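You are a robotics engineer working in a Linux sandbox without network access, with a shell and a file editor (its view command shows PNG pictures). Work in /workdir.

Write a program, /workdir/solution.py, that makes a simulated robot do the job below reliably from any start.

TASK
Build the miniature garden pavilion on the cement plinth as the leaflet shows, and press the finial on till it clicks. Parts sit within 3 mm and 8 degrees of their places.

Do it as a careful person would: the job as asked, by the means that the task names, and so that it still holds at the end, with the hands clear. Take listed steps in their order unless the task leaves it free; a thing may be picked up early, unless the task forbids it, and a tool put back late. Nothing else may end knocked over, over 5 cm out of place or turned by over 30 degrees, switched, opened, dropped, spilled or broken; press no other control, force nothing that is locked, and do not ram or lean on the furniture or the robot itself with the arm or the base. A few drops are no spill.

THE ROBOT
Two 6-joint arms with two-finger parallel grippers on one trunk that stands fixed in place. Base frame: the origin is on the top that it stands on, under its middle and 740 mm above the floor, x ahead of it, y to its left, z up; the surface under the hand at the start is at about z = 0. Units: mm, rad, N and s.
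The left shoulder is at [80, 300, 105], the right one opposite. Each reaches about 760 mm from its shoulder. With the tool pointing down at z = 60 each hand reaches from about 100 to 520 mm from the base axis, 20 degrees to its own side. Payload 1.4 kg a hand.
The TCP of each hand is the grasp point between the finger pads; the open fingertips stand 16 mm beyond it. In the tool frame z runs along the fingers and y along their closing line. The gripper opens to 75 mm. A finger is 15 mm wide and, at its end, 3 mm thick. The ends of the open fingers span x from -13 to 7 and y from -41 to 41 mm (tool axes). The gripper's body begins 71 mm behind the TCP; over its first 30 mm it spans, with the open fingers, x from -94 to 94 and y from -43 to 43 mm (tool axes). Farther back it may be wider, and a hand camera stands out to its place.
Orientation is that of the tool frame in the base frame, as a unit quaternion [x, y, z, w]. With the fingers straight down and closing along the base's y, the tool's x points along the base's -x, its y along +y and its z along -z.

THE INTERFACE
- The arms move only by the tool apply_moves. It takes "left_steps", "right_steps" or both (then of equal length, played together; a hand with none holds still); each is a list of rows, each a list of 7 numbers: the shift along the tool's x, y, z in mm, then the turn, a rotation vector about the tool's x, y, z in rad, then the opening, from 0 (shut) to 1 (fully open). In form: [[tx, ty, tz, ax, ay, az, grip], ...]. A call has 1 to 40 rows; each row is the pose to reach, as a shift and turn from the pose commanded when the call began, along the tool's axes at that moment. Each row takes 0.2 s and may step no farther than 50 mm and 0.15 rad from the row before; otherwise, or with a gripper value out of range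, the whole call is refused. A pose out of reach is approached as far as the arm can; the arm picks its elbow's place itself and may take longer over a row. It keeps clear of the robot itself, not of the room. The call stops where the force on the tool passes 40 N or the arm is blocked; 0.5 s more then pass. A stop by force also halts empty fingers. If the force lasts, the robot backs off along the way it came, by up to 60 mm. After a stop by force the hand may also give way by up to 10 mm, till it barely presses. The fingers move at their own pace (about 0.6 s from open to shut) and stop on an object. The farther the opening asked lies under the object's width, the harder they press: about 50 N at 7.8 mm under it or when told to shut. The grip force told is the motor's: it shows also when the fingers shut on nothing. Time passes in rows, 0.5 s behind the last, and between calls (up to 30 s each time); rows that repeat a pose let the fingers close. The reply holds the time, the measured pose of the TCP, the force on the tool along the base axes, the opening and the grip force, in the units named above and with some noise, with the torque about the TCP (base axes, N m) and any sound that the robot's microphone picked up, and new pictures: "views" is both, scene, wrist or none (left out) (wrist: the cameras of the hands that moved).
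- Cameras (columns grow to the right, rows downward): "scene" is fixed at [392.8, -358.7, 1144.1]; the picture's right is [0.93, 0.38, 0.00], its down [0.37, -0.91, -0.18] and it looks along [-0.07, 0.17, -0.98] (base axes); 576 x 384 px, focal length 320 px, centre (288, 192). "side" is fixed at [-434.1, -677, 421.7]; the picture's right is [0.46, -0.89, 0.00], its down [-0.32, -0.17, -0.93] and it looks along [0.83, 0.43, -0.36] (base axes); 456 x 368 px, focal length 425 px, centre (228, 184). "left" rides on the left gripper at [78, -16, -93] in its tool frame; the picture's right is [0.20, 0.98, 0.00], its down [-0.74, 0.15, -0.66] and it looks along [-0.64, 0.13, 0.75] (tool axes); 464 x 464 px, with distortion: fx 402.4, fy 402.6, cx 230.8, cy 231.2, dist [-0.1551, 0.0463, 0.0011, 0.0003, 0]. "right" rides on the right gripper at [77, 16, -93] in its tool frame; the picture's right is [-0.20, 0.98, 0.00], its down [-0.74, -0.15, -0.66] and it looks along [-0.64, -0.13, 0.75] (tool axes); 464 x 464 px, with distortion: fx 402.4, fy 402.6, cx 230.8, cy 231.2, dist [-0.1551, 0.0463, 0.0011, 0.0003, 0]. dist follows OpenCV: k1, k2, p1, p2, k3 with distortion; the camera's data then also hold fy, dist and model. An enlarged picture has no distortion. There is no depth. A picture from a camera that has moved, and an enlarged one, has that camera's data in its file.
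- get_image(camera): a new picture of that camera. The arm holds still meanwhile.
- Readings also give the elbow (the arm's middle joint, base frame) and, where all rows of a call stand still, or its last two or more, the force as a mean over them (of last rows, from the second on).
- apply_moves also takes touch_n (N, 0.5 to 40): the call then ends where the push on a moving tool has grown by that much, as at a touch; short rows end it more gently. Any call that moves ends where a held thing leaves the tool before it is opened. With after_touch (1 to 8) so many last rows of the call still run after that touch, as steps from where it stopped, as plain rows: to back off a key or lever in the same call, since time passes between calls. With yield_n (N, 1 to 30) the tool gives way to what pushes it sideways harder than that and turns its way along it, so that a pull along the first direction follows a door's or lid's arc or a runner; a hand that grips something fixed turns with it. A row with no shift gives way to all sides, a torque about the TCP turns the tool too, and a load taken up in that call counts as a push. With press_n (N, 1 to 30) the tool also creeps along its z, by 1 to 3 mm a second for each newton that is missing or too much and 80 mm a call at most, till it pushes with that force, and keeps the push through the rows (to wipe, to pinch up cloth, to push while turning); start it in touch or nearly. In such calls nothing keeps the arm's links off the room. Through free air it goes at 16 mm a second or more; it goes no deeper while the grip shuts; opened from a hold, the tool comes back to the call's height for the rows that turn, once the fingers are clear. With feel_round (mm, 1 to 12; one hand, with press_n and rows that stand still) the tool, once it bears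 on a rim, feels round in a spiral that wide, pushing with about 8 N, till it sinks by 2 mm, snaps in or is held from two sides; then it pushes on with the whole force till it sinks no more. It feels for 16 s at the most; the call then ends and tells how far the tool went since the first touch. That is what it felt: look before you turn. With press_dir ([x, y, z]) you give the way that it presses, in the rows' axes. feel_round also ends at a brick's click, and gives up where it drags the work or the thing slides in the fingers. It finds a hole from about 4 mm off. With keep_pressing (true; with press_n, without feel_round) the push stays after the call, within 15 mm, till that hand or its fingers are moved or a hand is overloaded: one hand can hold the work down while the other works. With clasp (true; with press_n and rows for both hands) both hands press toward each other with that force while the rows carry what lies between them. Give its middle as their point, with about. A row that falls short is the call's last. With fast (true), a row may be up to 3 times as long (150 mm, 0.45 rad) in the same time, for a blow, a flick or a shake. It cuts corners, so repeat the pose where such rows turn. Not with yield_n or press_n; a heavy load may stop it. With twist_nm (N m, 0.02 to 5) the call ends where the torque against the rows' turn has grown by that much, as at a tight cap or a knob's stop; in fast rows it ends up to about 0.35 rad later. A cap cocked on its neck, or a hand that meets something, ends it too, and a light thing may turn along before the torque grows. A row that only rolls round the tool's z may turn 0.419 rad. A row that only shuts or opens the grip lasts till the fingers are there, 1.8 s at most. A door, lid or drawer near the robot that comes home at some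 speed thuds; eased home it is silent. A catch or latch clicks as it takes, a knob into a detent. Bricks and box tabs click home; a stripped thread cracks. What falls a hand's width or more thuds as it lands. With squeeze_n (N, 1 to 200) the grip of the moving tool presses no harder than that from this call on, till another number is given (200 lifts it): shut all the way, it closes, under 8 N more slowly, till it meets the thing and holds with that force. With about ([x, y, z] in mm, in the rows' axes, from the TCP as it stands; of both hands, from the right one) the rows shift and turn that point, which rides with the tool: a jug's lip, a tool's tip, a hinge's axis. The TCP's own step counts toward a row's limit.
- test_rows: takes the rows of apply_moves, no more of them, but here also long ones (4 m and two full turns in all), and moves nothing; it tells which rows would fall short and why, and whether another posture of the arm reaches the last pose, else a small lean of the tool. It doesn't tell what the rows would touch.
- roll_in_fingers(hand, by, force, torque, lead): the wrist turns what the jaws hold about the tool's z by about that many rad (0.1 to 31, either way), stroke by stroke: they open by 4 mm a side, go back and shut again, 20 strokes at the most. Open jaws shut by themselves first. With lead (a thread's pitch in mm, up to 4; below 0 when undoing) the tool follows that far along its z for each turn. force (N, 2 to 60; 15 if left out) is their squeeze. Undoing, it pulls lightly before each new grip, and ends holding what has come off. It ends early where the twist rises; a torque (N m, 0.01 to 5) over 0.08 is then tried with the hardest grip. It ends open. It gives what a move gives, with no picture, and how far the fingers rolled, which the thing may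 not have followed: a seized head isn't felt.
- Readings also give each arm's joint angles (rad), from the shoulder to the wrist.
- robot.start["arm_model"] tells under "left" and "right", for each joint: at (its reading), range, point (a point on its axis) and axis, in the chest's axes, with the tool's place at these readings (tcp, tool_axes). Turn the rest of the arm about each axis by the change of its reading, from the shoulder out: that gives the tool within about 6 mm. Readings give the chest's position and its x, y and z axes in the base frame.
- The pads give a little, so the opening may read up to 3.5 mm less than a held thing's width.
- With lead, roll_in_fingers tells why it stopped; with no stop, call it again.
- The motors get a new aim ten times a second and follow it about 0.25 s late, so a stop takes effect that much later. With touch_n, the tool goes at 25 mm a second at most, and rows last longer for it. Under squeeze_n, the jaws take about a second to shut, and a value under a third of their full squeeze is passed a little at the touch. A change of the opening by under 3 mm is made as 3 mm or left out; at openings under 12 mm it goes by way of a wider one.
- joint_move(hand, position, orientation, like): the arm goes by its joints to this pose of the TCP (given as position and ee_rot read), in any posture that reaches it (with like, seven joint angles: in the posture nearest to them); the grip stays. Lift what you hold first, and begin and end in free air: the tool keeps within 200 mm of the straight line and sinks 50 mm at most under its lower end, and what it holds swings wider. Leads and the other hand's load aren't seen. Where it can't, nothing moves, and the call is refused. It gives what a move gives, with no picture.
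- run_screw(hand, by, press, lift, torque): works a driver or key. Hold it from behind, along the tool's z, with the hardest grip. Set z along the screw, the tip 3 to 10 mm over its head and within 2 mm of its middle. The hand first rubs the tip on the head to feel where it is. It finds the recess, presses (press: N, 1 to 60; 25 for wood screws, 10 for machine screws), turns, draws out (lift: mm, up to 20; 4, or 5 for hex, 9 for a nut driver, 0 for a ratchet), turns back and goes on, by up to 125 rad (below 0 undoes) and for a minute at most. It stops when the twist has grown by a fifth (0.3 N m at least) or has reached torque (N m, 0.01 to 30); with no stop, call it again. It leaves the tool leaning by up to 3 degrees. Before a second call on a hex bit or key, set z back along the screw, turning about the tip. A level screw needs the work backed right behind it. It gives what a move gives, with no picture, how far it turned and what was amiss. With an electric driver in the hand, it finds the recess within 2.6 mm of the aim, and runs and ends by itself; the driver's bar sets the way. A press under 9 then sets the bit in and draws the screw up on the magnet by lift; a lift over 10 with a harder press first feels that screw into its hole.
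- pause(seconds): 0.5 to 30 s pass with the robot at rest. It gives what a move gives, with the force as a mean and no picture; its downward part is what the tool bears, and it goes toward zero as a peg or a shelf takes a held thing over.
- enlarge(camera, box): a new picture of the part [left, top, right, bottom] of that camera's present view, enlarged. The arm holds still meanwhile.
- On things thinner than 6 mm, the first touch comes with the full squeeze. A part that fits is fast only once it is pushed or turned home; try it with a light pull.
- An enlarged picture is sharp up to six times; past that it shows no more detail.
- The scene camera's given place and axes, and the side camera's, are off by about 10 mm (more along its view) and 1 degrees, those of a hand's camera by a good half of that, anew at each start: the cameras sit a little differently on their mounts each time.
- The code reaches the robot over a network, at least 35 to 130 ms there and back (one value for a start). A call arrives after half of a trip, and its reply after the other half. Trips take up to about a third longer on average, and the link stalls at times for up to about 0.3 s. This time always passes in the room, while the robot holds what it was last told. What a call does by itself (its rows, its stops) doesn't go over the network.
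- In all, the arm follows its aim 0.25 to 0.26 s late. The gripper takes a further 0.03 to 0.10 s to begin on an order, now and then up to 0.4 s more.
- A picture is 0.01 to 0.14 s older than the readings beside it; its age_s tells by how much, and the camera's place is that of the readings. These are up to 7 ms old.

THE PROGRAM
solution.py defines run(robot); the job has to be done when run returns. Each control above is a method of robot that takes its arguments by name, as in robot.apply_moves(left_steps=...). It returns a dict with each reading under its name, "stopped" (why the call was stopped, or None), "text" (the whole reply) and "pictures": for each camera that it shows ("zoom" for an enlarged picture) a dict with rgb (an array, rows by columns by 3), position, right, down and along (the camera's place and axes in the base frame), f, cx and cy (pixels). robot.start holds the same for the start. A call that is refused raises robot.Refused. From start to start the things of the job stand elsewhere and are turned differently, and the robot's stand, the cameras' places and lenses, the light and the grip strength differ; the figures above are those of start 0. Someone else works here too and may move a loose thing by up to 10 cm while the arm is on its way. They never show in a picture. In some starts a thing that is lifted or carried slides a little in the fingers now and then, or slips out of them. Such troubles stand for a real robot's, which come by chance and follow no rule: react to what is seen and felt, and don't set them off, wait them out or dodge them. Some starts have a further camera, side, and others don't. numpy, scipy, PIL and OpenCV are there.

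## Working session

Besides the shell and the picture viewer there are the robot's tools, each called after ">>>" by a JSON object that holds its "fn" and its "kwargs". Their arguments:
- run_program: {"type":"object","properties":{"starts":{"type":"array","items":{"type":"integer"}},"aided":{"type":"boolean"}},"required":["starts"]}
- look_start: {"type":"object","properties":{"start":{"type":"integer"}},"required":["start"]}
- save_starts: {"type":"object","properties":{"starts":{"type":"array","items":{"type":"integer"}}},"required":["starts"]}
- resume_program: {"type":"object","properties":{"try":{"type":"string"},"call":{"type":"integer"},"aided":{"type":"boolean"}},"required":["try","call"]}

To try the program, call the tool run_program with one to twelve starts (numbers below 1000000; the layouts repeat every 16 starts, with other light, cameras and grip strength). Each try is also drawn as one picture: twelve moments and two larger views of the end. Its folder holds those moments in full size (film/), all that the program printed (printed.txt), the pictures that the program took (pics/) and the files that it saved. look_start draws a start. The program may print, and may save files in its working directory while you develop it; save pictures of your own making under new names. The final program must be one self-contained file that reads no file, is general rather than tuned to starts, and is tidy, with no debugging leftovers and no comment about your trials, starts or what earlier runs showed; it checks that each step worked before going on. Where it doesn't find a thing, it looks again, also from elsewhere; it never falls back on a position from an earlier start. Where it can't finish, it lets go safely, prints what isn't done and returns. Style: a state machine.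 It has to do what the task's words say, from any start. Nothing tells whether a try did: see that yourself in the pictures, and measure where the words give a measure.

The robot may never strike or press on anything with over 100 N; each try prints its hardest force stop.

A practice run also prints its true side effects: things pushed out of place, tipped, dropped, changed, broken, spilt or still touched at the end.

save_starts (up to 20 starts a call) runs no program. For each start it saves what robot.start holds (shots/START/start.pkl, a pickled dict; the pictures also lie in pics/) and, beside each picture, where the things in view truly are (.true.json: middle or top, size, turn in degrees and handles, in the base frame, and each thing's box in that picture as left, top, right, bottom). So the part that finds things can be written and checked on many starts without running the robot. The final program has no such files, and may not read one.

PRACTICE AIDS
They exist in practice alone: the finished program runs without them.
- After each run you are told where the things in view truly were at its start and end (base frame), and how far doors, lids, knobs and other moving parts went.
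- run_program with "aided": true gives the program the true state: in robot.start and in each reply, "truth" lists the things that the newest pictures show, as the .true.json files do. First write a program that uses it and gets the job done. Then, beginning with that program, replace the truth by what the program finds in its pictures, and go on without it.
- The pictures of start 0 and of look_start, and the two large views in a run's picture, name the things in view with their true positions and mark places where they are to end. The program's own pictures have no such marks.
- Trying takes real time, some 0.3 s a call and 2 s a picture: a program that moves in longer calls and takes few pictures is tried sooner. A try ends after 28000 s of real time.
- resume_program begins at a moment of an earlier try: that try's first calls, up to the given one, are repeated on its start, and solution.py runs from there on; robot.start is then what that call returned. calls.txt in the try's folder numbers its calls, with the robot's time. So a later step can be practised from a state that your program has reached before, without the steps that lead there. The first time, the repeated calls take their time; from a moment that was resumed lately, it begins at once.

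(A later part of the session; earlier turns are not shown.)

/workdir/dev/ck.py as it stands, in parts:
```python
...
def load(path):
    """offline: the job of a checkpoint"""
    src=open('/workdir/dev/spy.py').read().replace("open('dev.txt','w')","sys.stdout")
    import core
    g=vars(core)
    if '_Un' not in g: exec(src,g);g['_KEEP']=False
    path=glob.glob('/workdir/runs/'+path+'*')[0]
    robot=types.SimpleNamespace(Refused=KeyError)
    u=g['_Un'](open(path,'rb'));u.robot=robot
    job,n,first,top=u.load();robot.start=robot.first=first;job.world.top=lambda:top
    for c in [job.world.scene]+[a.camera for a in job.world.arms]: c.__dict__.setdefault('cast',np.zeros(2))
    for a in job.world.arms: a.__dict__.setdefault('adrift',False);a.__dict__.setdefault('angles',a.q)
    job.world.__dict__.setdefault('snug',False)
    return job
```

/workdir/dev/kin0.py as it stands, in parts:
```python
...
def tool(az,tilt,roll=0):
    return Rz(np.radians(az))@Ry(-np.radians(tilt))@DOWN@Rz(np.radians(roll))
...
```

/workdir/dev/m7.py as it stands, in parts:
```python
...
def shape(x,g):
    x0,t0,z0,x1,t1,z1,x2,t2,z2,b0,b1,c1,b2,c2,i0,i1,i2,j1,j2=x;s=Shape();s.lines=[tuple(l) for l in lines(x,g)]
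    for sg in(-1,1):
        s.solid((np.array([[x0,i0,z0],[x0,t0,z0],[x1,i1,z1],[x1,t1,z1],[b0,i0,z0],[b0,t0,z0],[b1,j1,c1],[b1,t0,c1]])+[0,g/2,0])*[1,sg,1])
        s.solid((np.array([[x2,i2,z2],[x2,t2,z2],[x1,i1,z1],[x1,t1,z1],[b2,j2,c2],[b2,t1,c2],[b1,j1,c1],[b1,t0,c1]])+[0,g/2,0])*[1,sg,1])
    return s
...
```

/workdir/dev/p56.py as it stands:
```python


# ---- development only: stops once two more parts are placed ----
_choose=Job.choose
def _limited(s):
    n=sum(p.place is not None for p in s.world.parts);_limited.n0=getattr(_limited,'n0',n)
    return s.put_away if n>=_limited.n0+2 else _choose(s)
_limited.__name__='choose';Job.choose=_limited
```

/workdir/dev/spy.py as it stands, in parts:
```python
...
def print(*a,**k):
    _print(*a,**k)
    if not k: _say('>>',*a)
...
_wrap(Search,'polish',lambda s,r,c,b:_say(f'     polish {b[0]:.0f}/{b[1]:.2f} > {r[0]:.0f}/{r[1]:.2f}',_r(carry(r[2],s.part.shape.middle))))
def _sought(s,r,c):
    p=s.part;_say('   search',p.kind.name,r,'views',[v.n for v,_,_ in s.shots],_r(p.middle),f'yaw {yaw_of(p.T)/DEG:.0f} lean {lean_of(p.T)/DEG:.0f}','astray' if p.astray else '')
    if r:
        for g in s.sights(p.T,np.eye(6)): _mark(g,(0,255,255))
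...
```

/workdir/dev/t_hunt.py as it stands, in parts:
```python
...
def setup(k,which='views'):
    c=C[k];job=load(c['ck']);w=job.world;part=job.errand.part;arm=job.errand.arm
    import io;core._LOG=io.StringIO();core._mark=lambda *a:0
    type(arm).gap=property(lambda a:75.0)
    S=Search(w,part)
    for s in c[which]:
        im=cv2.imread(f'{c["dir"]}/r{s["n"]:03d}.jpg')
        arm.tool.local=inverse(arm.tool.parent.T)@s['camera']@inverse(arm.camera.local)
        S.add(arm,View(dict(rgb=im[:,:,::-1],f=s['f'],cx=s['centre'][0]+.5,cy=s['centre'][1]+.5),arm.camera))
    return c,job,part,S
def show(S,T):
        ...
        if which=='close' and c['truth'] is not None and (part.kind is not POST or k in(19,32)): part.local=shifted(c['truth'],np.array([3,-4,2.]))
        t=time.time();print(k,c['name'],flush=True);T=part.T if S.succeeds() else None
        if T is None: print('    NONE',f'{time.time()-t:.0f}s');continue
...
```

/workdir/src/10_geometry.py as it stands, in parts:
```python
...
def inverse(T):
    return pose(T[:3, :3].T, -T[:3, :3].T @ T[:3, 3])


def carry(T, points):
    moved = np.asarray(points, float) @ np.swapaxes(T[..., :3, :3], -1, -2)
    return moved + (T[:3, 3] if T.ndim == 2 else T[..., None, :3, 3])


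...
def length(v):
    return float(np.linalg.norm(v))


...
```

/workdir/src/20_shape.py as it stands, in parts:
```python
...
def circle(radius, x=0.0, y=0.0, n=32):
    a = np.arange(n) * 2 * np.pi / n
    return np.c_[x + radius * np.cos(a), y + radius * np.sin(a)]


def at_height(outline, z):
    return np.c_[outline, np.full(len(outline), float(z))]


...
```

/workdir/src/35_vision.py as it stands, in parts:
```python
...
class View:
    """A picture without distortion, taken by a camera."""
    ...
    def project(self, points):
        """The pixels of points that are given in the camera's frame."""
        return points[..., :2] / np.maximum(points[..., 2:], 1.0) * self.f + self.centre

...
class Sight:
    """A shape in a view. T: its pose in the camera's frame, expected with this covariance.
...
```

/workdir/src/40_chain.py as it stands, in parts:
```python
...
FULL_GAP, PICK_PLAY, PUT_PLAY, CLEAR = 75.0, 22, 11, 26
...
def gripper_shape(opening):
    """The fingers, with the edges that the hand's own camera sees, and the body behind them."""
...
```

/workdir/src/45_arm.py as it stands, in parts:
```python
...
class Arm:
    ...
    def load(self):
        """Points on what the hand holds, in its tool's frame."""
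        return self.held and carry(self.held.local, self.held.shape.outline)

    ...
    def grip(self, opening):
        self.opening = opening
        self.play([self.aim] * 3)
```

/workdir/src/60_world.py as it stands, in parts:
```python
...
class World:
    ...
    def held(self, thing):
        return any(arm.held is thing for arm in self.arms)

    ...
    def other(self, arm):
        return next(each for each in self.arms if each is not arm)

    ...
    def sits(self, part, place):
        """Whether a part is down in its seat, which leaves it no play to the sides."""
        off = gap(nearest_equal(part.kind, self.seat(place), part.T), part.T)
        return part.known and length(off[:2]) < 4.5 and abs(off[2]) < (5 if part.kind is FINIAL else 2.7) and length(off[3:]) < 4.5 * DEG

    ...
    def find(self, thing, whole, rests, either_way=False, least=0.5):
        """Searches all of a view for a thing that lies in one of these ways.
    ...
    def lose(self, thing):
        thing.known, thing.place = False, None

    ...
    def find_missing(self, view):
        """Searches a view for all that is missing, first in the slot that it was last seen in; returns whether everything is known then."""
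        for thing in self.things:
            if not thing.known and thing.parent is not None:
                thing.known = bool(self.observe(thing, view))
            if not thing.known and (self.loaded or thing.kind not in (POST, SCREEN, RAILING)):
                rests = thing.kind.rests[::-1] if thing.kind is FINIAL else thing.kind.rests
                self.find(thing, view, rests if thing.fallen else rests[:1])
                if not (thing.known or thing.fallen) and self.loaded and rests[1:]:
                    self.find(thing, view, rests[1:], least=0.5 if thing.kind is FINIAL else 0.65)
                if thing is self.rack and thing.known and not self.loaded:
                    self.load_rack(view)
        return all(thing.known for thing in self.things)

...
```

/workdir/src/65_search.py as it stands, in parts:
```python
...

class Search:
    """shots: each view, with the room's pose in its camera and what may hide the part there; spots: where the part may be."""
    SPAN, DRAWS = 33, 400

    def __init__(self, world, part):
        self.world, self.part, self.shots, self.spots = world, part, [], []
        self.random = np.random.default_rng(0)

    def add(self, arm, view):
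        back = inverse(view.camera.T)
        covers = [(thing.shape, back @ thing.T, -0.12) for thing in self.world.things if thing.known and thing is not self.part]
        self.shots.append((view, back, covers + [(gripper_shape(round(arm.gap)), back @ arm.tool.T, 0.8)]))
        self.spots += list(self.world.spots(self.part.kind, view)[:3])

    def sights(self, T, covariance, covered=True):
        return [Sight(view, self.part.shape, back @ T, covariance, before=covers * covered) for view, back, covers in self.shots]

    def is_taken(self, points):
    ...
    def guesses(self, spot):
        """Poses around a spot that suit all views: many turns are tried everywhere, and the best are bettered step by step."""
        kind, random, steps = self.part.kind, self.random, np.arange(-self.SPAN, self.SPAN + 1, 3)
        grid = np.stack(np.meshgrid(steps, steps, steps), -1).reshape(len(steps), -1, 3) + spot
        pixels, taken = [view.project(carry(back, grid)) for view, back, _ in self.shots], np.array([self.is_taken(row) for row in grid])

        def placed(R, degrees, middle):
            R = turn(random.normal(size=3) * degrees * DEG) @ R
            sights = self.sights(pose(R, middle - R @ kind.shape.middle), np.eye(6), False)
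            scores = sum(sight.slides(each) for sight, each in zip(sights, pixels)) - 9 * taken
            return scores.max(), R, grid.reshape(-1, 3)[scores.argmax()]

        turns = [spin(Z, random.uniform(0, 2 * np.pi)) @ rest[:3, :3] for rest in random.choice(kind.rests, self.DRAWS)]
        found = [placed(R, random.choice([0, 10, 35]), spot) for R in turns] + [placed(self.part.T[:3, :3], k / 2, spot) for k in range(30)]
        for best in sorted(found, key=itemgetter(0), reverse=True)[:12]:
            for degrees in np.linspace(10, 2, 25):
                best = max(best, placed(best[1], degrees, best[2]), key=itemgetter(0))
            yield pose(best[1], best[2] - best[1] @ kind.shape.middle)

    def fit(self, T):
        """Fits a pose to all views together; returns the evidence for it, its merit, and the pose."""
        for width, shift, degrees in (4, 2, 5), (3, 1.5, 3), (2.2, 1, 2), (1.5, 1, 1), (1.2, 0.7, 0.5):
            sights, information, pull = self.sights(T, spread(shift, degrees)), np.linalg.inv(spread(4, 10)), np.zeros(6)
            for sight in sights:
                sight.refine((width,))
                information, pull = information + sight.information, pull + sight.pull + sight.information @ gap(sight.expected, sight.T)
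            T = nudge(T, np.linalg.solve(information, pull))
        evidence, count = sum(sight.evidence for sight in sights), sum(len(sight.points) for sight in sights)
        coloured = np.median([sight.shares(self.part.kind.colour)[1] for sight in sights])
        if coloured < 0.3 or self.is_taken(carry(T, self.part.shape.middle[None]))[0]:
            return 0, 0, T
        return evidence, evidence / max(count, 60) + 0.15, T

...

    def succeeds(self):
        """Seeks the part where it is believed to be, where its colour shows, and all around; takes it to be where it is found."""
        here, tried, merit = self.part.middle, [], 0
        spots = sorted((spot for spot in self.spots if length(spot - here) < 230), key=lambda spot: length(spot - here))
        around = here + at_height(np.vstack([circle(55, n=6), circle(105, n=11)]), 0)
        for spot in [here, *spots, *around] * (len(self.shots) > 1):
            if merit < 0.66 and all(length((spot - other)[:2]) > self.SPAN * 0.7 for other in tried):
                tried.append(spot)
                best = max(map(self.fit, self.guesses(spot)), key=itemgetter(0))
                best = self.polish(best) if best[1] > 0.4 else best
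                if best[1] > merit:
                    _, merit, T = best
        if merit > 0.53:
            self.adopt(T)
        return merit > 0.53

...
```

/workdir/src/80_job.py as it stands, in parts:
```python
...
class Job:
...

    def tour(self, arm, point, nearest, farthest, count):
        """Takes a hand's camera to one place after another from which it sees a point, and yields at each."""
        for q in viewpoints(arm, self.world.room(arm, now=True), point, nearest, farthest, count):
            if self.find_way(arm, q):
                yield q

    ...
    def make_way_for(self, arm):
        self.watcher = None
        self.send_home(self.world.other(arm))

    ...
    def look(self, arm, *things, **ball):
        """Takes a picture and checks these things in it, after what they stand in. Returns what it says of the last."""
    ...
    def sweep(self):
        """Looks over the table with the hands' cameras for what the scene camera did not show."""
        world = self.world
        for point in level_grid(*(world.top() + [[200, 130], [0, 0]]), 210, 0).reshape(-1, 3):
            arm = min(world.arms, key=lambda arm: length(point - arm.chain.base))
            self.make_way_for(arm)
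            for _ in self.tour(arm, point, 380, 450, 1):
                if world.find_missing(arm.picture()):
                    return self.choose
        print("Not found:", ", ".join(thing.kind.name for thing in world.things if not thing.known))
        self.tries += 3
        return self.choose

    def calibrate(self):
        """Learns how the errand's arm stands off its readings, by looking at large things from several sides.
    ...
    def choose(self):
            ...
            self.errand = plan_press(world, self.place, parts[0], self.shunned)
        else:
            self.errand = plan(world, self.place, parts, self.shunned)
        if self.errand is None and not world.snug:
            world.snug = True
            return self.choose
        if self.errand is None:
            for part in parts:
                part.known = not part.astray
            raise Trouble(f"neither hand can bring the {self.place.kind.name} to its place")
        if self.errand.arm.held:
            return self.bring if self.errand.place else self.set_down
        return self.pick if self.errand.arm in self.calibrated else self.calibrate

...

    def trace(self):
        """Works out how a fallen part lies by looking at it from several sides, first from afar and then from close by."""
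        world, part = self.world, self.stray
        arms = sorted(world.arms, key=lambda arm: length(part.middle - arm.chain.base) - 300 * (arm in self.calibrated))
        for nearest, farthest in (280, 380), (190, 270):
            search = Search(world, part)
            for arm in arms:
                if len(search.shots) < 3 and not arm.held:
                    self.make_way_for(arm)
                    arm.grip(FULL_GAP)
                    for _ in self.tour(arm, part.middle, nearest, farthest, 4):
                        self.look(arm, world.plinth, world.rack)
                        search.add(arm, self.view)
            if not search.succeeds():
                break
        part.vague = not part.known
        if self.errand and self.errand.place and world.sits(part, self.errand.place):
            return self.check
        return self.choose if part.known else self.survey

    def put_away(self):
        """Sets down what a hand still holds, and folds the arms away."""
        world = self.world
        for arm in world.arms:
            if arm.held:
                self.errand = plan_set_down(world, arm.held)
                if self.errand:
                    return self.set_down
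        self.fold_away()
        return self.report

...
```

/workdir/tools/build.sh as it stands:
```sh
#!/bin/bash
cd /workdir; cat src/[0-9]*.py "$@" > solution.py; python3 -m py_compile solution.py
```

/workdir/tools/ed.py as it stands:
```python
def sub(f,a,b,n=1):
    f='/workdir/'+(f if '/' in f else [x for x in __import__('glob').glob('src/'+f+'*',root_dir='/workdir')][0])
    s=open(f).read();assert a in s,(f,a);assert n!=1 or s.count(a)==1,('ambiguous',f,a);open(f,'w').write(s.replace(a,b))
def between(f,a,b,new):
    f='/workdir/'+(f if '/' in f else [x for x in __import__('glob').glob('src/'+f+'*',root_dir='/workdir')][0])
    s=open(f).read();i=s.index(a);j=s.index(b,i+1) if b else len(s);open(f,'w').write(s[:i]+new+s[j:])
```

```bash
cd /workdir && cat src/70_plan.py && ls runs | tail -30 && cat tools/ed.py
```

```text
# ----------------------------------------------------------------------------
# Choosing the hand and the grasp that take a part to its place.
# ----------------------------------------------------------------------------

LEEWAY_COSTS = np.inf, np.inf, 3, 1.5, 0.5, 0


class Errand:
    """One pick and one put. pick: the tool's pose in the part's frame; put: the part's pose at the end.
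    place: None for a stop on the table top. drop: how far the part is left to slide down by itself."""

    def __init__(self, cost, arm, part, grasp, pick, put, place=None, drop=0.0):
        self.cost, self.arm, self.part, self.grasp, self.place, self.drop = cost, arm, part, grasp, place, drop
        self.pick, self.put = inverse(part.T) @ pick, put @ inverse(grasp.T)


def pick_costs(world, arm, part):
    """For each grasp: what it costs to take the part by it, and the tool's pose for that.
    Close to the arm's own base, the robot is asked what it allows."""
    grasps = grasps_of(part.kind)
    if world.held(part):
        costs = np.where((grasps == nearest_grasp(part)) & (arm.held is part), 4.0, np.inf)
        return costs, np.array([part.T @ grasp.T for grasp in grasps])
    room = world.room(arm)
    room.cramped[0] = 36
    costs, tools = grasp_costs(arm, room, part.kind, part.T, grasps, world.lift(part), world.pick_play)
    for k in np.flatnonzero(np.isfinite(costs)):
        q = arm.solve(tools[k])
        if room.measure(arm, q, FULL_GAP)[1][0] < 16:
            costs[k] += LEEWAY_COSTS[arm.leeway(q)]
    return costs + [grasp.cost for grasp in grasps], tools


def nearest_grasp(part):
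    """The grasp that is most like the way in which a held part sits in the fingers."""
    pads = pose(p=PAD)
    return min(grasps_of(part.kind), key=lambda grasp: length(gap(pads, part.local @ grasp.T @ pads) * [1, 1, 1, 40, 40, 40]))


def put_costs(world, arm, place, built=()):
    """For each grasp: what it costs to put a part in this place, the tool's pose there and the drop that is left."""
    options = []
    for drop in (0, 15, 30, 45, 60) if place.depth > 50 else (0, 4) if place.depth > 10 else (0,):
        T = shifted(world.seat(place), Z * drop)
        room = world.room(arm, extra=[(place.kind.shape, T)] + [(other.kind.shape, world.seat(other)) for other in built])
        costs, tools = grasp_costs(arm, room, place.kind, T, grasps_of(place.kind), place.depth + 5 - drop, PUT_PLAY)
        options.append((costs + drop / 20 + 0.3 * (drop > 0), tools, np.full(len(costs), drop)))
    best = np.argmin([costs for costs, _, _ in options], 0)
    return [np.array(each)[best, np.arange(len(best))] for each in zip(*options)]


def hardest_first(world, places):
    """The place that would be hardest to reach once the others are filled."""
    def cost(place):
        others = [other for other in places if other is not place]
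        return min(np.min(put_costs(world, arm, place, others)[0] + [grasp.cost for grasp in grasps_of(place.kind)]) for arm in world.arms)

    return max(places, key=cost) if len(places) > 1 else places[0]


def dislike(arm, grasps, shunned):
    """What each grasp costs for being like those that have failed."""
    return np.array([sum(3 / (1 + abs(grasp.tilt - other.tilt) / 10) for hand, other in shunned if hand is arm) for grasp in grasps])


def plan_press(world, place, finial, shunned):
    """The best errand that takes the finial on its pin by the bulb, where the fingers can't slide down it."""
    errands = []
    for arm in world.arms:
        costs, tools = grasp_costs(arm, world.room(arm), FINIAL, finial.T, BULB_GRASPS, 4, PICK_PLAY)
        costs += dislike(arm, BULB_GRASPS, shunned) + [grasp.cost for grasp in BULB_GRASPS]
        errands += [Errand(cost, arm, finial, grasp, tool, tool, place) for cost, grasp, tool in zip(costs, BULB_GRASPS, tools)]
    return cheapest(errands)


def cheapest(errands):
    return min((errand for errand in errands if np.isfinite(errand.cost)), key=lambda errand: errand.cost, default=None)


def plan(world, place, parts, shunned):
    """The best errand that brings one of these parts to the place, or at least nearer to it; None if there is none."""
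    grasps = grasps_of(place.kind)
    puts = {arm: put_costs(world, arm, place) for arm in world.arms}
    picks = {(arm, part): pick_costs(world, arm, part) for arm in world.arms for part in parts}
    errands = []
    for (arm, part), (costs, tools) in picks.items():
        if not world.held(part):
            costs += dislike(arm, grasps, shunned)
        total = costs + puts[arm][0] + 3 * world.held(part) * dislike(arm, grasps, shunned)
        k = total.argmin()
        errands.append(Errand(total[k], arm, part, grasps[k], tools[k], puts[arm][1][k], place, puts[arm][2][k]))
    best = min(errands, key=lambda errand: errand.cost)
    part = min(parts, key=lambda part: min(picks[arm, part][0].min() for arm in world.arms))
    if best.cost > 13:
        errands += stopovers(world, part, {arm: picks[arm, part] for arm in world.arms}, puts)
    return cheapest(errands) or (plan_set_down(world, part) if world.snug or world.held(part) else None)


def plan_set_down(world, part):
    """The best errand that gets a part onto the open top, as nearly upright as may be."""
    return cheapest(stopovers(world, part, {arm: pick_costs(world, arm, part) for arm in world.arms}, {}))


def ways_down(world, part, anyhow):
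    """The ways to set a part down, the cheapest first: (cost, pose at rest, pose in which it is let go).
    At a pinch it may be left to tip into its rest; anyhow: or to tumble as it hangs from upright fingers."""
    kind, ways = part.kind, []
    for rest in kind.rests if anyhow or kind is FINIAL or lean_of(part.T) > 0.5 else kind.rests[:1]:
        size = np.ptp(carry(rest, kind.shape.corners), axis=0)
        for axis in [0 * X] + [X, -X, Y, -Y] * world.snug:
            tipped = kind.shape.resting(turn(axis * np.arctan2(size[1::-1] @ axis[:2] ** 2, size[2]) / 2) @ rest[:3, :3])
            ways.append(((4 if anyhow else 1.3) * lean_of(rest) + length(axis), rest, tipped))
    if anyhow and world.held(part):
        ways.append((12, *[kind.shape.resting(tool_axes(0, 0) @ part.local[:3, :3])] * 2))
    return sorted(ways, key=lambda way: way[0])


def stopovers(world, part, picks, puts):
    """Errands that set a part down on the top where it can be taken anew, by either hand, as puts need it if any are given."""
    kind, grasps, random = part.kind, grasps_of(part.kind), np.random.default_rng(int(max(arm.reply["t"] for arm in world.arms)))
    rooms = {arm: world.room(arm, without=[part]) for arm in world.arms}
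    ring = at_height(np.vstack([circle(kind.shape.radius * k + 15) for k in (0, 0.5, 1)]), 6)
    spots = [flat_pose(*spot, 0, random.uniform(0, 2 * np.pi)) for spot in random.uniform(*(world.top() + [[130], [-130]]), (500, 2))]
    spots = [spot for spot in spots if rooms[world.arms[0]].freedom(carry(spot, ring), 0)]

    def best_grasp(T, costs, play):
        options = []
        for arm in world.arms:
            some = np.flatnonzero(np.isfinite(costs[arm]))
            there, tools = grasp_costs(arm, rooms[arm], kind, T, grasps[some], CLEAR, play)
            options += [(costs[arm][k] + cost, arm, k, tool) for k, cost, tool in zip(some, there, tools)]
        return min(options, key=lambda option: option[0], default=(np.inf,))

    def by_way_of(rest, tipped):
        for count, spot in enumerate(spots):
            cost, *way = best_grasp(spot @ tipped, {arm: picks[arm][0] for arm in world.arms}, PUT_PLAY)
            if puts and np.isfinite(cost):
                cost += best_grasp(spot @ rest, {arm: puts[arm][0] + [grasp.cost for grasp in grasps] for arm in puts}, PICK_PLAY)[0]
            if np.isfinite(cost):
                yield cost + 2 + 8 * (kind in (SCREEN, RAILING)), *way
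            elif count > (40 if world.snug else 150):
                return

    errands = []
    for extra, *poses in ways_down(world, part, not puts):
        for cost, arm, k, tool in islice(by_way_of(*poses), 20 * (len(errands) <= 20)):
            errands.append(Errand(cost + extra, arm, part, grasps[k], picks[arm][1][k], tool))
    return errands
050_start142
050_start143
050_start144
050_start146
050_start148
050_start149
050_start154
050_start157
051_start160
051_start161
051_start162
051_start163
051_start164
051_start165
051_start166
051_start167
052_start167
053_start167
054_start167
055_start168
055_start169
055_start170
055_start171
055_start172
055_start173
055_start174
055_start175
056_start174
057_start172
058_start170
def sub(f,a,b,n=1):
    f='/workdir/'+(f if '/' in f else [x for x in __import__('glob').glob('src/'+f+'*',root_dir='/workdir')][0])
    s=open(f).read();assert a in s,(f,a);assert n!=1 or s.count(a)==1,('ambiguous',f,a);open(f,'w').write(s.replace(a,b))
def between(f,a,b,new):
    f='/workdir/'+(f if '/' in f else [x for x in __import__('glob').glob('src/'+f+'*',root_dir='/workdir')][0])
    s=open(f).read();i=s.index(a);j=s.index(b,i+1) if b else len(s);open(f,'w').write(s[:i]+new+s[j:])
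```

```bash
cd /workdir && grep -v '^    v[0-9]' runs/057_start172/dev.txt | grep -v runup | head -90; echo ======; grep -v '^ *[0-9]*     v[0-9]' runs/058_start170/dev.txt | grep -v runup | head -130
```

```text
 200 [recover] t=561 call=431 rss 105
 200   grip 0 0.0
 201 [trace] t=566 call=434 rss 167
 202   grip 75.0 74.7
 204     v171 parts holder m0.83 n123 s0 (-0.3 0.1 -0.1 -0.0 -0.0 -0.2)
 205     v172 parts holder m0.89 n172 s2 (-0.1 -0.4 -0.9 -0.0 -0.0 0.1)
 207     v173 parts holder m0.86 n130 s0 (-0.1 0.3 0.1 0.0 0.0 0.0)
 208     v174 parts holder m0.90 n80 s1 (0.4 -0.2 -0.3 -0.0 -0.1 0.0)
 216      polish 75/0.43 > 75/0.43 (146.6 106.2 37.9)
 223      polish 31/0.40 > 89/0.56 (150.0 97.9 54.8)
 230      polish 26/0.42 > 80/0.44 (154.1 96.1 51.3)
 259      polish 132/0.43 > 221/0.54 (158.9 56.6 68.4)
 269      polish 208/0.55 > 343/0.82 (163.8 60.5 56.6)
 269    search grooved post True views [171, 172, 173, 174] (163.8 60.5 56.6) yaw 101 lean 12 astray
 275   grip 75.0 74.7
 277     v175 parts holder m0.80 n147 s5 (-0.7 -1.2 0.1 -0.0 0.0 0.2)
 278     v176 parts holder m0.91 n127 s3 (0.7 0.9 0.1 0.1 0.0 -0.1)
 279     v177 parts holder m0.91 n213 s1 (0.3 -0.2 0.1 0.0 -0.0 0.1)
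 280     v178 parts holder m0.78 n190 s1 (-0.1 -0.1 -0.3 -0.0 0.0 0.1)
 290      polish 192/0.46 > 234/0.52 (164.5 53.5 62.2)
 323      polish 150/0.40 > 364/0.79 (163.3 61.7 56.2)
 323    search grooved post True views [175, 176, 177, 178] (163.3 61.7 56.2) yaw -79 lean 12 astray
 323 [choose] t=623 call=452 rss 271
 332   errand grooved post right tilt 10 hold (0.0 0.0 76.0) cost 7.6 drop 0 place (-50.0 50.0 18.0)
 332 [pick] t=623 call=461 rss 271
 332   grip 38 37.7
 334     v179 parts holder m0.93 n70 s0 (0.4 0.0 -0.2 -0.0 -0.0 -0.0)
 334 >> pick: the grooved post is not where it was
 334 [recover] t=658 call=464 rss 271
 335 [trace] t=661 call=466 rss 271
 335   grip 75.0 74.7
 336     v180 parts holder m0.85 n195 s0 (0.1 -0.2 -0.1 -0.0 0.0 0.0)
 338     v181 parts holder m0.91 n195 s1 (-0.2 -0.1 0.0 0.0 -0.0 0.1)
 340     v182 parts holder m0.91 n149 s0 (-0.2 0.1 -0.0 -0.0 -0.0 -0.0)
 341     v183 parts holder m0.90 n171 s1 (0.6 0.3 0.1 0.0 -0.0 -0.0)
 354      polish 246/0.72 > 255/0.70 (163.6 61.6 56.0)
 354    search grooved post True views [180, 181, 182, 183] (163.6 61.6 56.0) yaw -170 lean 12 astray
 357   grip 75.0 74.7
 359      picture moved (-0.8 0.1 0.3 0.0 -0.1 0.1)
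 359     v184 parts holder m0.82 n184 s2 (0.1 0.7 0.4 0.0 0.0 -0.1)
 360      picture moved (0.7 0.1 -0.4 0.0 -0.0 0.0)
 360     v185 parts holder m0.93 n76 s0 (0.1 0.2 0.0 0.0 -0.0 -0.0)
 361     v186 parts holder m0.88 n177 s1 (0.4 -0.0 0.2 0.0 -0.0 0.0)
 362     v187 parts holder m0.79 n172 s1 (-0.4 -0.0 0.1 0.0 0.0 0.1)
 385      polish 50/0.45 > 103/0.57 (150.1 99.2 55.2)
 464    search grooved post True views [184, 185, 186, 187] (150.1 99.2 55.2) yaw 55 lean 136 astray
 464 [choose] t=701 call=484 rss 271
 465 [choose] t=701 call=484 rss 271
 466 >> choose: neither hand can bring the grooved post to its place
 466 [recover] t=701 call=484 rss 271
 466 [survey] t=701 call=484 rss 271
 481     v189 leaflet m0.88 n154 s5 (-0.2 -0.1 3.1 0.2 0.2 0.0)
 481     v189 plinth m0.84 n477 s4 (-0.1 -0.9 -1.5 0.0 0.1 -0.0)
 481     v189 parts holder m0.83 n217 s0 (-0.0 -0.1 0.3 -0.0 0.0 -0.0)
 481     v189 large roof m0.93 n216 s0 (0.2 0.2 0.5 -0.1 -0.0 0.0)
 482     v189 beam frame m0.91 n275 s0 (0.0 -0.1 0.3 0.0 -0.0 -0.0)
 482     v189 small roof m0.87 n133 s0 (-0.0 0.0 -0.1 0.0 0.0 0.0)
 482     v189 finial False m0.41 n24 (1.00 0.41)
 482     v189 grooved post m0.69 n92 s0 (0.1 -0.2 0.2 -0.9 0.5 -0.6)
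 482     v189 grooved post False m0.18 n64 (0.86 0.74)
 483    find grooved post False  
 484     v190 finial m0.76 n63 s0 (0.2 -0.0 -0.1 -0.5 0.0 -0.1)
 484    find finial True (180.2 -531.4 7.0) yaw -74 lean 97
 492     v192 leaflet m0.85 n153 s0 (0.1 -0.1 0.5 0.0 0.1 -0.0)
 492     v192 plinth m0.84 n478 s2 (-0.1 -0.3 -1.0 0.0 0.0 -0.0)
 492     v192 parts holder m0.87 n210 s0 (0.0 -0.0 0.2 -0.0 0.0 -0.0)
 492     v192 large roof m0.93 n216 s0 (0.1 0.1 0.3 -0.0 -0.0 0.0)
 492     v192 beam frame m0.91 n275 s0 (0.0 -0.1 0.2 0.0 -0.0 -0.0)
 492     v192 small roof m0.88 n132 s0 (0.0 -0.0 -0.0 0.0 0.0 -0.0)
 493     v192 finial False m0.41 n24 (1.00 0.42)
 493     v192 grooved post False m0.27 n61 (0.87 0.66)
 493    find grooved post False  
 494     v193 finial m0.67 n64 s0 (0.1 -0.0 -0.1 -0.7 -0.1 -0.1)
 494    find finial True (180.2 -531.4 7.0) yaw -74 lean 97
 502     v195 leaflet m0.85 n153 s0 (0.2 -0.1 0.4 0.0 0.1 -0.0)
 502     v195 plinth m0.84 n477 s2 (-0.1 -0.2 -0.8 0.0 0.0 -0.0)
 502     v195 parts holder m0.86 n210 s0 (0.0 -0.0 0.1 -0.0 0.0 -0.0)
 502     v195 large roof m0.93 n216 s0 (0.1 0.1 0.3 -0.0 -0.0 0.0)
 502     v195 beam frame m0.91 n275 s0 (0.0 -0.0 0.2 0.0 -0.0 0.0)
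 502     v195 small roof m0.88 n132 s0 (-0.0 0.0 -0.0 0.0 0.0 0.0)
 503     v195 finial False m0.40 n24 (1.00 0.41)
 503     v195 grooved post False m0.22 n57 (0.87 0.68)
 504    find grooved post False  
 505     v196 finial m0.71 n63 s0 (0.1 0.1 -0.1 -0.3 0.0 -0.0)
 505    find finial True (180.3 -531.4 7.0) yaw -74 lean 97
 514     v198 leaflet m0.85 n153 s0 (0.2 -0.1 0.3 0.0 0.1 -0.0)
 514     v198 plinth m0.85 n477 s1 (-0.1 -0.2 -0.6 0.0 0.0 -0.0)
 514     v198 parts holder m0.87 n210 s0 (-0.0 -0.0 0.1 -0.0 0.0 -0.0)
 514     v198 large roof m0.93 n216 s0 (0.1 0.1 0.2 -0.0 -0.0 0.0)
 514     v198 beam frame m0.91 n276 s0 (0.0 -0.0 0.2 0.0 -0.0 -0.0)
======
 232 [recover] t=724 call=705 rss 104
 233   grip 0 0.0
 234 [trace] t=729 call=708 rss 168
 234   grip 75.0 75.0
 236   grip 75.0 75.0
 239      picture moved (2.0 0.7 0.2 -0.0 -0.0 0.0)
 241      picture moved (0.8 -0.0 -0.4 -0.1 -0.1 0.1)
 247      polish 49/0.84 > 50/0.92 (125.8 398.5 46.6)
 247    search grooved post True views [175, 176] (125.8 398.5 46.6) yaw -173 lean 3 astray
 251   grip 75.0 75.0
 251   grip 75.0 75.0
 251    search grooved post False views [] (125.8 398.5 46.6) yaw -173 lean 3 astray
 251 [choose] t=761 call=718 rss 201
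 255   errand grooved post left tilt 10 hold (0.0 0.0 76.0) cost 9.4 drop 0 place (50.0 50.0 18.0)
 255 [pick] t=761 call=737 rss 214
 255   grip 38 38.0
 258 >> pick: the grooved post is not where it was
 258 [recover] t=770 call=740 rss 214
 259 [trace] t=774 call=742 rss 214
 259   grip 75.0 75.0
 261   grip 75.0 75.0
 263      picture moved (0.5 0.5 0.5 -0.1 -0.1 0.1)
 268      picture moved (-0.1 -0.7 0.4 -0.0 -0.1 0.1)
 278      polish 78/0.52 > 83/0.52 (134.8 387.4 61.6)
 287      polish 59/0.51 > 68/0.51 (128.3 387.9 54.6)
 311      polish 78/0.44 > 104/0.54 (135.2 382.1 59.7)
 336      polish 273/0.67 > 273/0.67 (131.9 351.7 57.6)
 336    search grooved post True views [178, 179, 180, 181] (131.9 351.7 57.6) yaw 172 lean 14 astray
 344   grip 75.0 75.0
 345   grip 75.0 75.0
 345    search grooved post False views [] (131.9 351.7 57.6) yaw 172 lean 14 astray
 345 [choose] t=836 call=756 rss 264
 350   errand grooved post left tilt -10 hold (0.0 0.0 76.0) cost 13.8 drop 0 place (50.0 50.0 18.0)
 350 [pick] t=836 call=769 rss 264
 350   grip 38 38.0
 353 >> pick: the grooved post is not where it was
 353 [recover] t=846 call=772 rss 264
 354 [trace] t=850 call=774 rss 264
 354   grip 75.0 75.0
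 356   grip 75.0 75.0
 360      picture moved (-0.4 0.5 -0.7 -0.0 -0.1 0.0)
 373      polish 67/0.55 > 67/0.55 (128.7 368.5 55.5)
 384      polish 68/0.55 > 68/0.55 (128.9 367.9 56.5)
 401      polish 84/0.59 > 123/0.77 (135.2 396.6 50.3)
 401    search grooved post True views [183, 184, 185, 186] (135.2 396.6 50.3) yaw -96 lean 46 astray
 409   grip 75.0 75.0
 409   grip 75.0 75.0
 409    search grooved post False views [] (135.2 396.6 50.3) yaw -96 lean 46 astray
 409 [choose] t=911 call=788 rss 264
 416   errand grooved post left tilt -60 hold (0.0 0.0 76.0) cost 16.0 drop 0 place (50.0 50.0 18.0)
 416 [pick] t=911 call=805 rss 264
 417   grip 38 38.0
 423   grip 0 15.2
 426 [bring] t=935 call=816 rss 264
 437      picture moved (-1.1 -0.6 1.1 -0.1 -0.1 0.0)
 439      picture moved (-0.2 -0.8 -0.8 0.1 0.0 -0.0)
 439   watcher (-304 -119 41) own (-6 47 133)
 442      picture moved (-0.0 0.9 0.7 0.0 0.0 -0.0)
 454   dip ->sink call=839 (0.3 0.7 -4.5 -0.1 0.4 -0.2) F(-0.2 -0.7 1.3) 
 457   sink ->release call=842 (-0.8 0.3 -11.2 0.1 0.5 0.1) F(-0.1 1.8 2.3) 
 458   grip 27 27.1
 458 [check] t=979 call=845 rss 264
 460 >> The grooved post is in its place.
 460   checked (0.0 0.0 0.0 0.0 0.0 0.0) at (418.8 143.4 68.0)
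 460 [choose] t=979 call=847 rss 264
 461 [choose] t=979 call=847 rss 264
 462 >> choose: neither hand can bring the grooved post to its place
 462 [recover] t=979 call=847 rss 264
 462 [survey] t=979 call=847 rss 264
 475    find grooved post False  
 483    find grooved post False  
 491    find grooved post False  
 501 [choose] t=1029 call=897 rss 442
 502 >> choose: neither hand can bring the grooved post to its place
 502 [recover] t=1029 call=897 rss 442
 502 [survey] t=1029 call=897 rss 442
 513    find grooved post False  
 520    find grooved post False  
 528    find grooved post False  
 536 [choose] t=1070 call=947 rss 458
 537 >> choose: neither hand can bring the grooved post to its place
 537 [recover] t=1070 call=947 rss 458
 537 [survey] t=1070 call=947 rss 458
 546    find grooved post False  
 554    find grooved post False  
 562    find grooved post False  
 572 [choose] t=1110 call=997 rss 458
 573 >> choose: neither hand can bring the grooved post to its place
 573 [recover] t=1110 call=997 rss 458
 573 [survey] t=1110 call=997 rss 458
 582    find grooved post False  
 589    find grooved post False  
 596    find grooved post False  
 604 [choose] t=1150 call=1047 rss 458
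 604 >> choose: neither hand can bring the grooved post to its place
 604 [recover] t=1150 call=1047 rss 458
 604 [survey] t=1150 call=1047 rss 458
 614    find grooved post False  
 621    find grooved post False  
 628    find grooved post False  
 636 [choose] t=1190 call=1097 rss 458
 637 >> choose: neither hand can bring the grooved post to its place
 637 [recover] t=1190 call=1097 rss 458
 637 [survey] t=1190 call=1097 rss 458
 646    find grooved post False  
 654    find grooved post False  
 661    find grooved post False  
 668 [choose] t=1232 call=1147 rss 458
 669 >> choose: neither hand can bring the grooved post to its place
 669 [recover] t=1232 call=1147 rss 458
 669 [survey] t=1232 call=1147 rss 458
 678    find grooved post False  
 685    find grooved post False  
 692    find grooved post False  
 699 [choose] t=1272 call=1197 rss 458
 700 >> choose: neither hand can bring the grooved post to its place
 700 [recover] t=1272 call=1197 rss 458
 700 [survey] t=1272 call=1197 rss 458
 710    find grooved post False  
 718    find grooved post False  
 725    find grooved post False  
 732 [choose] t=1312 call=1247 rss 458
 733 >> choose: neither hand can bring the grooved post to its place
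 733 [recover] t=1312 call=1247 rss 458
 733 [survey] t=1312 call=1247 rss 458
 742    find grooved post False  
 749    find grooved post False  
 756    find grooved post False  
 763 [choose] t=1349 call=1297 rss 458
 763 >> choose: neither hand can bring the grooved post to its place
```

```bash
cd /workdir && cp -r src old/src_058 && cat > /tmp/e1.py <<'EOF'
from ed import *
between('65','class Search:','    def sights(','''class Shot:
    """A hand camera's view, with the room's pose in that camera and the gripper that hides some of it."""

    def __init__(self, arm, view):
        self.view, self.back = view, inverse(view.camera.T)
        self.gripper = gripper_shape(round(arm.gap)), self.back @ arm.tool.T, 0.8


class Search:
    """A search for a part in several shots. covers: what may hide it in each of them."""
    SPAN, DRAWS = 33, 400

    def __init__(self, world, part, shots):
        self.world, self.part, self.shots, self.random = world, part, shots, np.random.default_rng(0)
        others = [thing for thing in world.things if thing.known and thing is not part]
        self.covers = [[(thing.shape, shot.back @ thing.T, -0.12) for thing in others] + [shot.gripper] for shot in shots]

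''')
sub('65','''        return [Sight(view, self.part.shape, back @ T, covariance, before=covers * covered) for view, back, covers in self.shots]
''','''        return [Sight(shot.view, self.part.shape, shot.back @ T, covariance, before=covers * covered)
                for shot, covers in zip(self.shots, self.covers)]
''')
sub('65','''[view.project(carry(back, grid)) for view, back, _ in self.shots]''','''[shot.view.project(carry(shot.back, grid)) for shot in self.shots]''')
sub('65','evidence / max(count, 60) + 0.15','evidence / max(count, 3 * self.part.shape.radius) + 0.15')
between('65','    def succeeds(','            if merit < 0.66','''    def succeeds(self, widely):
        """Seeks the part where it is believed to be; widely: also where its colour shows, and all around. Takes it to be where it is found."""
        here, tried, merit = self.part.middle, [], 0
        spots = [spot for shot in self.shots for spot in self.world.spots(self.part.kind, shot.view)[:3] if length(spot - here) < 230]
        spots = [*sorted(spots, key=lambda spot: length(spot - here)), *here + at_height(np.vstack([circle(55, n=6), circle(105, n=11)]), 0)]
        for spot in [here, *spots * widely] * (len(self.shots) > 1):
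''')
between('80','    def trace(','    def put_away(','''    def shots_of(self, point, nearest, farthest):
        """Looks at a point from several sides, with either hand."""
        world, shots = self.world, []
        arms = sorted(world.arms, key=lambda arm: length(point - arm.chain.base) - 300 * (arm in self.calibrated))
        for aslant, arm in product((False, True), arms):
            if len(shots) < 3 and not arm.held:
                self.make_way_for(arm)
                arm.grip(FULL_GAP)
                for _ in self.tour(arm, point, nearest, farthest, 4, aslant):
                    self.look(arm, world.plinth, world.rack)
                    shots.append(Shot(arm, self.view))
        return shots

    def trace(self):
        """Works out how a fallen part lies, and its like beside it, which it may have knocked: first from afar and then from close by."""
        world, part, afresh = self.world, self.stray, self.stray.vague
        twins = [other for other in world.parts if other.kind is part.kind and other is not part and other.known
                 and not (other.place or world.held(other)) and length((other.middle - part.middle)[:2]) < 60]
        shots = self.shots_of(part.middle, 280, 380)
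        for each in *twins, part:
            each.known, each.vague, each.fallen = False, False, True
        for each in *twins, part:
            Search(world, each, shots).succeeds(widely=True)
        if not part.known:
            return self.survey if afresh else self.choose
        Search(world, part, self.shots_of(part.middle, 190, 270)).succeeds(widely=False)
        return self.check if self.errand and self.errand.place and world.sits(part, self.errand.place) else self.choose

''')
sub('80','''    def tour(self, arm, point, nearest, farthest, count):''','''    def tour(self, arm, point, nearest, farthest, count, aslant=False):''')
sub('80','''point, nearest, farthest, count):
            if self.find_way''','''point, nearest, farthest, count, aslant):
            if self.find_way''')
sub('80','''        self.tries += 3
        return self.choose
''','''        self.tries += 3
        self.stray = next((part for part in world.parts if part.fallen and not part.known), None)
        return self.trace if self.stray else self.choose
''')
sub('80','''                part.known = not part.astray
''','''                part.vague = part.astray
''')
sub('60','''                self.find(thing, view, rests if thing.fallen else rests[:1])
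''','''                thing.vague = self.find(thing, view, rests if thing.fallen else rests[:1]) and thing.fallen
''')
sub('dev/spy.py',"def _sought(s,r,c):","def _sought(s,r,c,**k):")
sub('dev/spy.py',"[v.n for v,_,_ in s.shots]","[v.view.n for v in s.shots]")
sub('dev/t_hunt.py',"S=Search(w,part)\n","shots=[]\n")
sub('dev/t_hunt.py',"S.add(arm,View(dict(rgb=im[:,:,::-1],f=s['f'],cx=s['centre'][0]+.5,cy=s['centre'][1]+.5),arm.camera))\n","shots.append(Shot(arm,View(dict(rgb=im[:,:,::-1],f=s['f'],cx=s['centre'][0]+.5,cy=s['centre'][1]+.5),arm.camera)))\n    S=Search(w,part,shots)\n")
sub('dev/t_hunt.py',"S.succeeds()","S.succeeds(widely=which=='views')")
EOF
PYTHONPATH=tools python3 /tmp/e1.py && head -20 src/10_geometry.py && cat dev/ck.py && grep -n "vague" src/*
```

```text
import re
from functools import cached_property, lru_cache
from itertools import islice
from operator import itemgetter

import cv2
import numpy as np
from scipy.spatial import ConvexHull, distance_matrix
from scipy.spatial.transform import Rotation

# ----------------------------------------------------------------------------
# Poses: 4x4 matrices, mm and rad. A small change of pose is (shift, turn).
# ----------------------------------------------------------------------------

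X, Y, Z = np.eye(3)
DEG = np.pi / 180


def turn(vector):
    return cv2.Rodrigues(np.asarray(vector, float))[0]
from core import *
import os,types,re
def load(path):
    """offline: the job of a checkpoint"""
    src=open('/workdir/dev/spy.py').read().replace("open('dev.txt','w')","sys.stdout")
    import core
    g=vars(core)
    if '_Un' not in g: exec(src,g);g['_KEEP']=False
    path=glob.glob('/workdir/runs/'+path+'*')[0]
    robot=types.SimpleNamespace(Refused=KeyError)
    u=g['_Un'](open(path,'rb'));u.robot=robot
    job,n,first,top=u.load();robot.start=robot.first=first;job.world.top=lambda:top
    for c in [job.world.scene]+[a.camera for a in job.world.arms]: c.__dict__.setdefault('cast',np.zeros(2))
    for a in job.world.arms: a.__dict__.setdefault('adrift',False);a.__dict__.setdefault('angles',a.q)
    job.world.__dict__.setdefault('snug',False)
    return job
src/30_belief.py:93:    astray: whether it was found lying on or leaning against something; vague: whether a search has yet to tell how it lies;
src/30_belief.py:95:    fallen, astray, vague, witness, missed = False, False, False, None, 0
src/60_world.py:312:        part.fallen = part.vague = True
src/60_world.py:330:                thing.vague = self.find(thing, view, rests if thing.fallen else rests[:1]) and thing.fallen
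src/80_job.py:244:        self.stray = next((part for part in parts if part.vague), None)
src/80_job.py:256:                part.vague = part.astray
src/80_job.py:279:                part.vague = bool(self.seen.get(part.parent))
src/80_job.py:328:        arm.held, part.fallen, part.astray, part.vague = part, False, False, False
src/80_job.py:572:        return self.trace if self.stray and self.stray.vague else self.survey
src/80_job.py:589:        world, part, afresh = self.world, self.stray, self.stray.vague
src/80_job.py:594:            each.known, each.vague, each.fallen = False, False, True
```

```bash
cd /workdir && cat > /tmp/e2.py <<'EOF'
from ed import *
sub('80','''        shots = self.shots_of(part.middle, 280, 380)
        for each in *twins, part:
            each.known, each.vague, each.fallen = False, False, True
        for each in *twins, part:
            Search(world, each, shots).succeeds(widely=True)
        if not part.known:
            return self.survey if afresh else self.choose
        Search(world, part, self.shots_of(part.middle, 190, 270)).succeeds(widely=False)
''','''        shots, part.vague, part.fallen = self.shots_of(part.middle, 280, 380), False, True
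        for twin in twins:
            world.lose(twin)
        for twin in twins:
            Search(world, twin, shots).succeeds(widely=False)
            twin.known = True
        if not Search(world, part, shots).succeeds(widely=True):
            return self.survey if afresh and not part.known else self.choose
        Search(world, part, self.shots_of(part.middle, 190, 270)).succeeds(widely=False)
''')
sub('10','from itertools import islice','from itertools import islice, product')
EOF
PYTHONPATH=tools python3 /tmp/e2.py && tools/build.sh dev/spy.py dev/p56.py && cat dev/core.py | head -20 && cd dev && nproc && (timeout 550 python3 t_hunt.py views hv 0 1 2 3 4 5 6 7 8 9 10 11 > /tmp/h1.txt 2>&1 & timeout 550 python3 t_hunt.py views hv2 12 13 14 15 16 17 18 19 20 21 22 23 > /tmp/h2.txt 2>&1 & wait); cat /tmp/h1.txt /tmp/h2.txt
```

```text
import glob,sys,pickle,json,time
sys.path.insert(0,'/workdir/tools')
from mont import mont
for _f in sorted(glob.glob('/workdir/src/[0-9]*.py')):
    exec(compile(open(_f).read(),_f,'exec'))
def draw(sights,scale=1,view=None,crop=None,colour=(0,255,0)):
    v=view or sights[0].view
    im=cv2.resize(v.rgb[:,:,::-1].copy(),None,fx=scale,fy=scale,interpolation=cv2.INTER_AREA if scale<1 else cv2.INTER_CUBIC);P=[]
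    for s in sights:
        s=Sight(s.view,s.shape,s.T,s.covariance,s.beside,s.before);s.sample(3/scale)
        for p in ((s.pixels()+.5)*scale-.5): im[int(np.clip(round(p[1]),0,im.shape[0]-1)),int(np.clip(round(p[0]),0,im.shape[1]-1))]=colour;P.append(p)
    if crop is not None and P:
        P=np.array(P);c=(P.min(0)+P.max(0))/2;h=np.ptp(P,axis=0).max()/2+crop;im=cv2.getRectSubPix(im,(int(2*h),int(2*h)),tuple(map(float,c)))
    return im
2
0 step block
     [ 307. -148.   17.] 0 astray  0.85  10s
1 grooved post
     [167. 242.   8.] 90   0.79 err 66 mm 90 deg 17s
2 miniature table
     [ 164. -434.   14.] 79   0.78 err 1 mm 1 deg 16s
3 large roof
     [ 373. -192.  151.] 5 astray  0.88 err 0 mm 0 deg 8s
4 finial
     [  91. -590.   14.] 0   0.78 err 1 mm 0 deg 6s
5 miniature table
     [360.  61.  43.] 77 astray  0.70 err 0 mm 2 deg 8s
6 small roof
    NONE 70s
7 beam frame
     [443. 139.   6.] 0   0.92 err 1 mm 0 deg 14s
8 step block
     [213.  13.  10.] 0   0.78 err 0 mm 0 deg 8s
9 grooved post
     [203. 112.  27.] 90 astray  0.58 0.56 0.73 err 106 mm 90 deg 53s
10 small roof
     [ 323. -542.   24.] 0   0.79 err 0 mm 0 deg 6s
11 step block
     [ 227. -160.   10.] 0   0.75 err 0 mm 0 deg 6s
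12 miniature table
     [ 390. -207.   40.] 66 astray  0.79  10s
13 grooved post
     [168. -38.   8.] 90   0.48 0.79 err 164 mm 91 deg 21s
14 step block
     [ 267. -491.   10.] 0   0.86 err 0 mm 0 deg 11s
15 drum stool
     [ 254. -702.    8.] 90   0.74 err 281 mm 90 deg 10s
16 large roof
     [ 431. -408.   32.] 0   0.90 err 0 mm 0 deg 9s
17 finial
     [ 187. -546.    7.] 97   0.72 err 1 mm 1 deg 7s
18 step block
     [ 207. -380.   10.] 0   0.82 err 0 mm 0 deg 7s
19 grooved post
     [161.  70.  56.] 0 astray  0.73 err 4 mm 6 deg 10s
20 large roof
    NONE 76s
21 large roof
    NONE 67s
22 large roof
     [ 192. -132.   57.] 12 astray  0.84 err 1 mm 0 deg 12s
23 step block
    NONE 66s
```

```bash
cd /workdir/dev && python3 - <<'EOF'
import pickle,numpy as np
C=pickle.load(open('cases.pkl','rb'))
for k in 6,20,21,23:
    c=C[k];print(k,c['name'],c['ck'],len(c['views']),len(c['close']),None if c['truth'] is None else c['truth'][:3,3].round())
EOF
(timeout 550 python3 t_hunt.py views hv $(seq 24 36) > /tmp/h1.txt 2>&1 & timeout 550 python3 t_hunt.py views hv2 $(seq 37 49) > /tmp/h2.txt 2>&1 & wait); cat /tmp/h1.txt /tmp/h2.txt | paste - - 
```

```text
6 small roof 043_start115/ck0998_trace 4 0 None
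20 large roof 048_start132/ck0897_trace 4 3 [ 179. -124.   21.]
21 large roof 048_start132/ck1072_trace 4 3 [ 179. -125.   24.]
23 step block 048_start141/ck0113_trace 4 0 None
24 grooved post	     [146. -22.  21.] 107 astray  0.80 err 170 mm 108 deg 11s
25 miniature table	     [ 219. -415.   14.] 79   0.76 err 1 mm 2 deg 6s
26 finial	     [ 413. -156.    7.] 97   0.46 0.59 0.55 0.47 0.56  70s
27 step block	     [368. 214.  10.] 0   0.70 err 1 mm 0 deg 6s
28 large roof	     [463. -20.  32.] 0   0.79 err 1 mm 0 deg 7s
29 miniature table	     [ 203. -261.   18.] 180   0.41 0.81 err 0 mm 1 deg 16s
30 miniature table	     [ 389. -203.   43.] 76 astray  0.68 err 2 mm 3 deg 7s
31 grooved post	     [143. -78.   8.] 90   0.70 err 116 mm 94 deg 13s
32 grooved post	     [199. -13.  38.] 107 astray  0.67 err 1 mm 2 deg 12s
33 beam frame	     [439. -99.  23.] 14 astray  0.77 err 1 mm 0 deg 13s
34 large roof	    NONE 56s
35 miniature table	     [492. 181.  41.] 66 astray  0.76 err 0 mm 0 deg 6s
37 step block	     [ 384. -174.   10.] 0   0.81 err 1 mm 0 deg 6s
38 miniature table	     [ 281. -260.   14.] 79   0.75 err 1 mm 2 deg 6s
39 beam frame	     [452.  63.   6.] 0   0.85 err 1 mm 0 deg 8s
40 large roof	     [ 523. -424.   35.] 3 astray  0.86 err 1 mm 0 deg 7s
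41 finial	     [ 263. -631.    7.] 97   0.61 0.47 0.47 err 1 mm 3 deg 61s
42 grooved post	     [161.  80.  56.] 13 astray  0.82 err 51 mm 13 deg 7s
43 grooved post	     [164.  61.  57.] 12 astray  0.77  34s
44 step block	     [ 297. -256.   10.] 0   0.76 err 0 mm 0 deg 7s
45 miniature table	     [ 222. -212.   14.] 79   0.75 err 1 mm 2 deg 7s
46 grooved post	     [199.  38.  59.] 24 astray  0.75 err 73 mm 24 deg 9s
47 miniature table	     [ 434. -234.   34.] 108 astray  0.64 0.64 0.42  85s
48 beam frame	     [439. -38.   6.] 0   0.77 err 1 mm 0 deg 8s
49 large roof	     [ 546. -279.   32.] 0   0.82 err 0 mm 0 deg 8s
```

>>> {"fn": "resume_program", "kwargs": {"try": "055_start172", "call": 431}}

```text
start 172: the program ran to its end; ended at 1001 s after 270 calls; force stops 0; side effects: none; picture: runs/059_start172/film.png
truly, at the start (base frame, mm): cement plinth middle [406.0, -209.0, 15.0], turned -4.0 degrees; step block middle [255.0, -486.0, 10.0], turned 60.0 degrees; miniature table middle [272.0, -254.0, 19.0], turned -131.0 degrees; drum stool middle [168.0, -619.0, 13.0], turned -43.0 degrees; grooved post middle [150.0, 130.0, 56.0], turned -80.0 degrees; grooved post middle [160.0, 71.0, 56.0], turned -80.0 degrees; grooved post middle [171.0, 12.0, 56.0], turned -80.0 degrees; grooved post middle [181.0, -47.0, 56.0], turned -80.0 degrees; low railing middle [205.0, 105.0, 22.0], turned -80.0 degrees; low railing middle [224.0, -4.0, 22.0], turned -80.0 degrees; lattice screen middle [256.0, 58.0, 41.0], turned -80.0 degrees; beam frame middle [434.0, 105.0, 6.0], turned -68.0 degrees; large roof middle [417.0, -410.0, 32.0], turned -88.0 degrees; small roof middle [621.0, -477.0, 25.0], turned -15.0 degrees; finial middle [173.0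, -530.0, 7.0], turned -74.0 degrees; leaflet middle [638.0, 151.0, 133.0], turned -86.0 degrees
truly, at the end (base frame, mm): cement plinth middle [406.0, -209.0, 15.0], turned -4.0 degrees; step block middle [401.0, -281.0, 17.0], turned -5.0 degrees; miniature table middle [407.0, -190.0, 37.0], turned -131.0 degrees; drum stool middle [435.0, -211.0, 31.0], turned 82.0 degrees; drum stool middle [377.0, -206.0, 31.0], turned -94.0 degrees; grooved post middle [361.0, -141.0, 68.0], turned -95.0 degrees; grooved post middle [353.0, -240.0, 68.0], turned 176.0 degrees; grooved post middle [461.0, -148.0, 68.0], turned 176.0 degrees; grooved post middle [453.0, -248.0, 68.0], turned 176.0 degrees; low railing middle [205.0, 105.0, 22.0], turned -80.0 degrees; low railing middle [224.0, -3.0, 22.0], turned -80.0 degrees; lattice screen middle [256.0, 58.0, 41.0], turned -80.0 degrees; beam frame middle [434.0, 105.0, 6.0], turned -68.0 degrees; large roof middle [417.0, -410.0, 32.0], turned -88.0 degrees; small roof middle [621.0, -477.0, 25.0], turned -15.0 degrees; finial middle [173.0, -530.0, 7.0], turned -74.0 degrees
withdraw: the grooved post does not go into its place
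The grooved post is in its place.
The grooved post is in its place.
Not put in place: lattice screen, low railing, low railing, beam frame, large roof, small roof, finial
```

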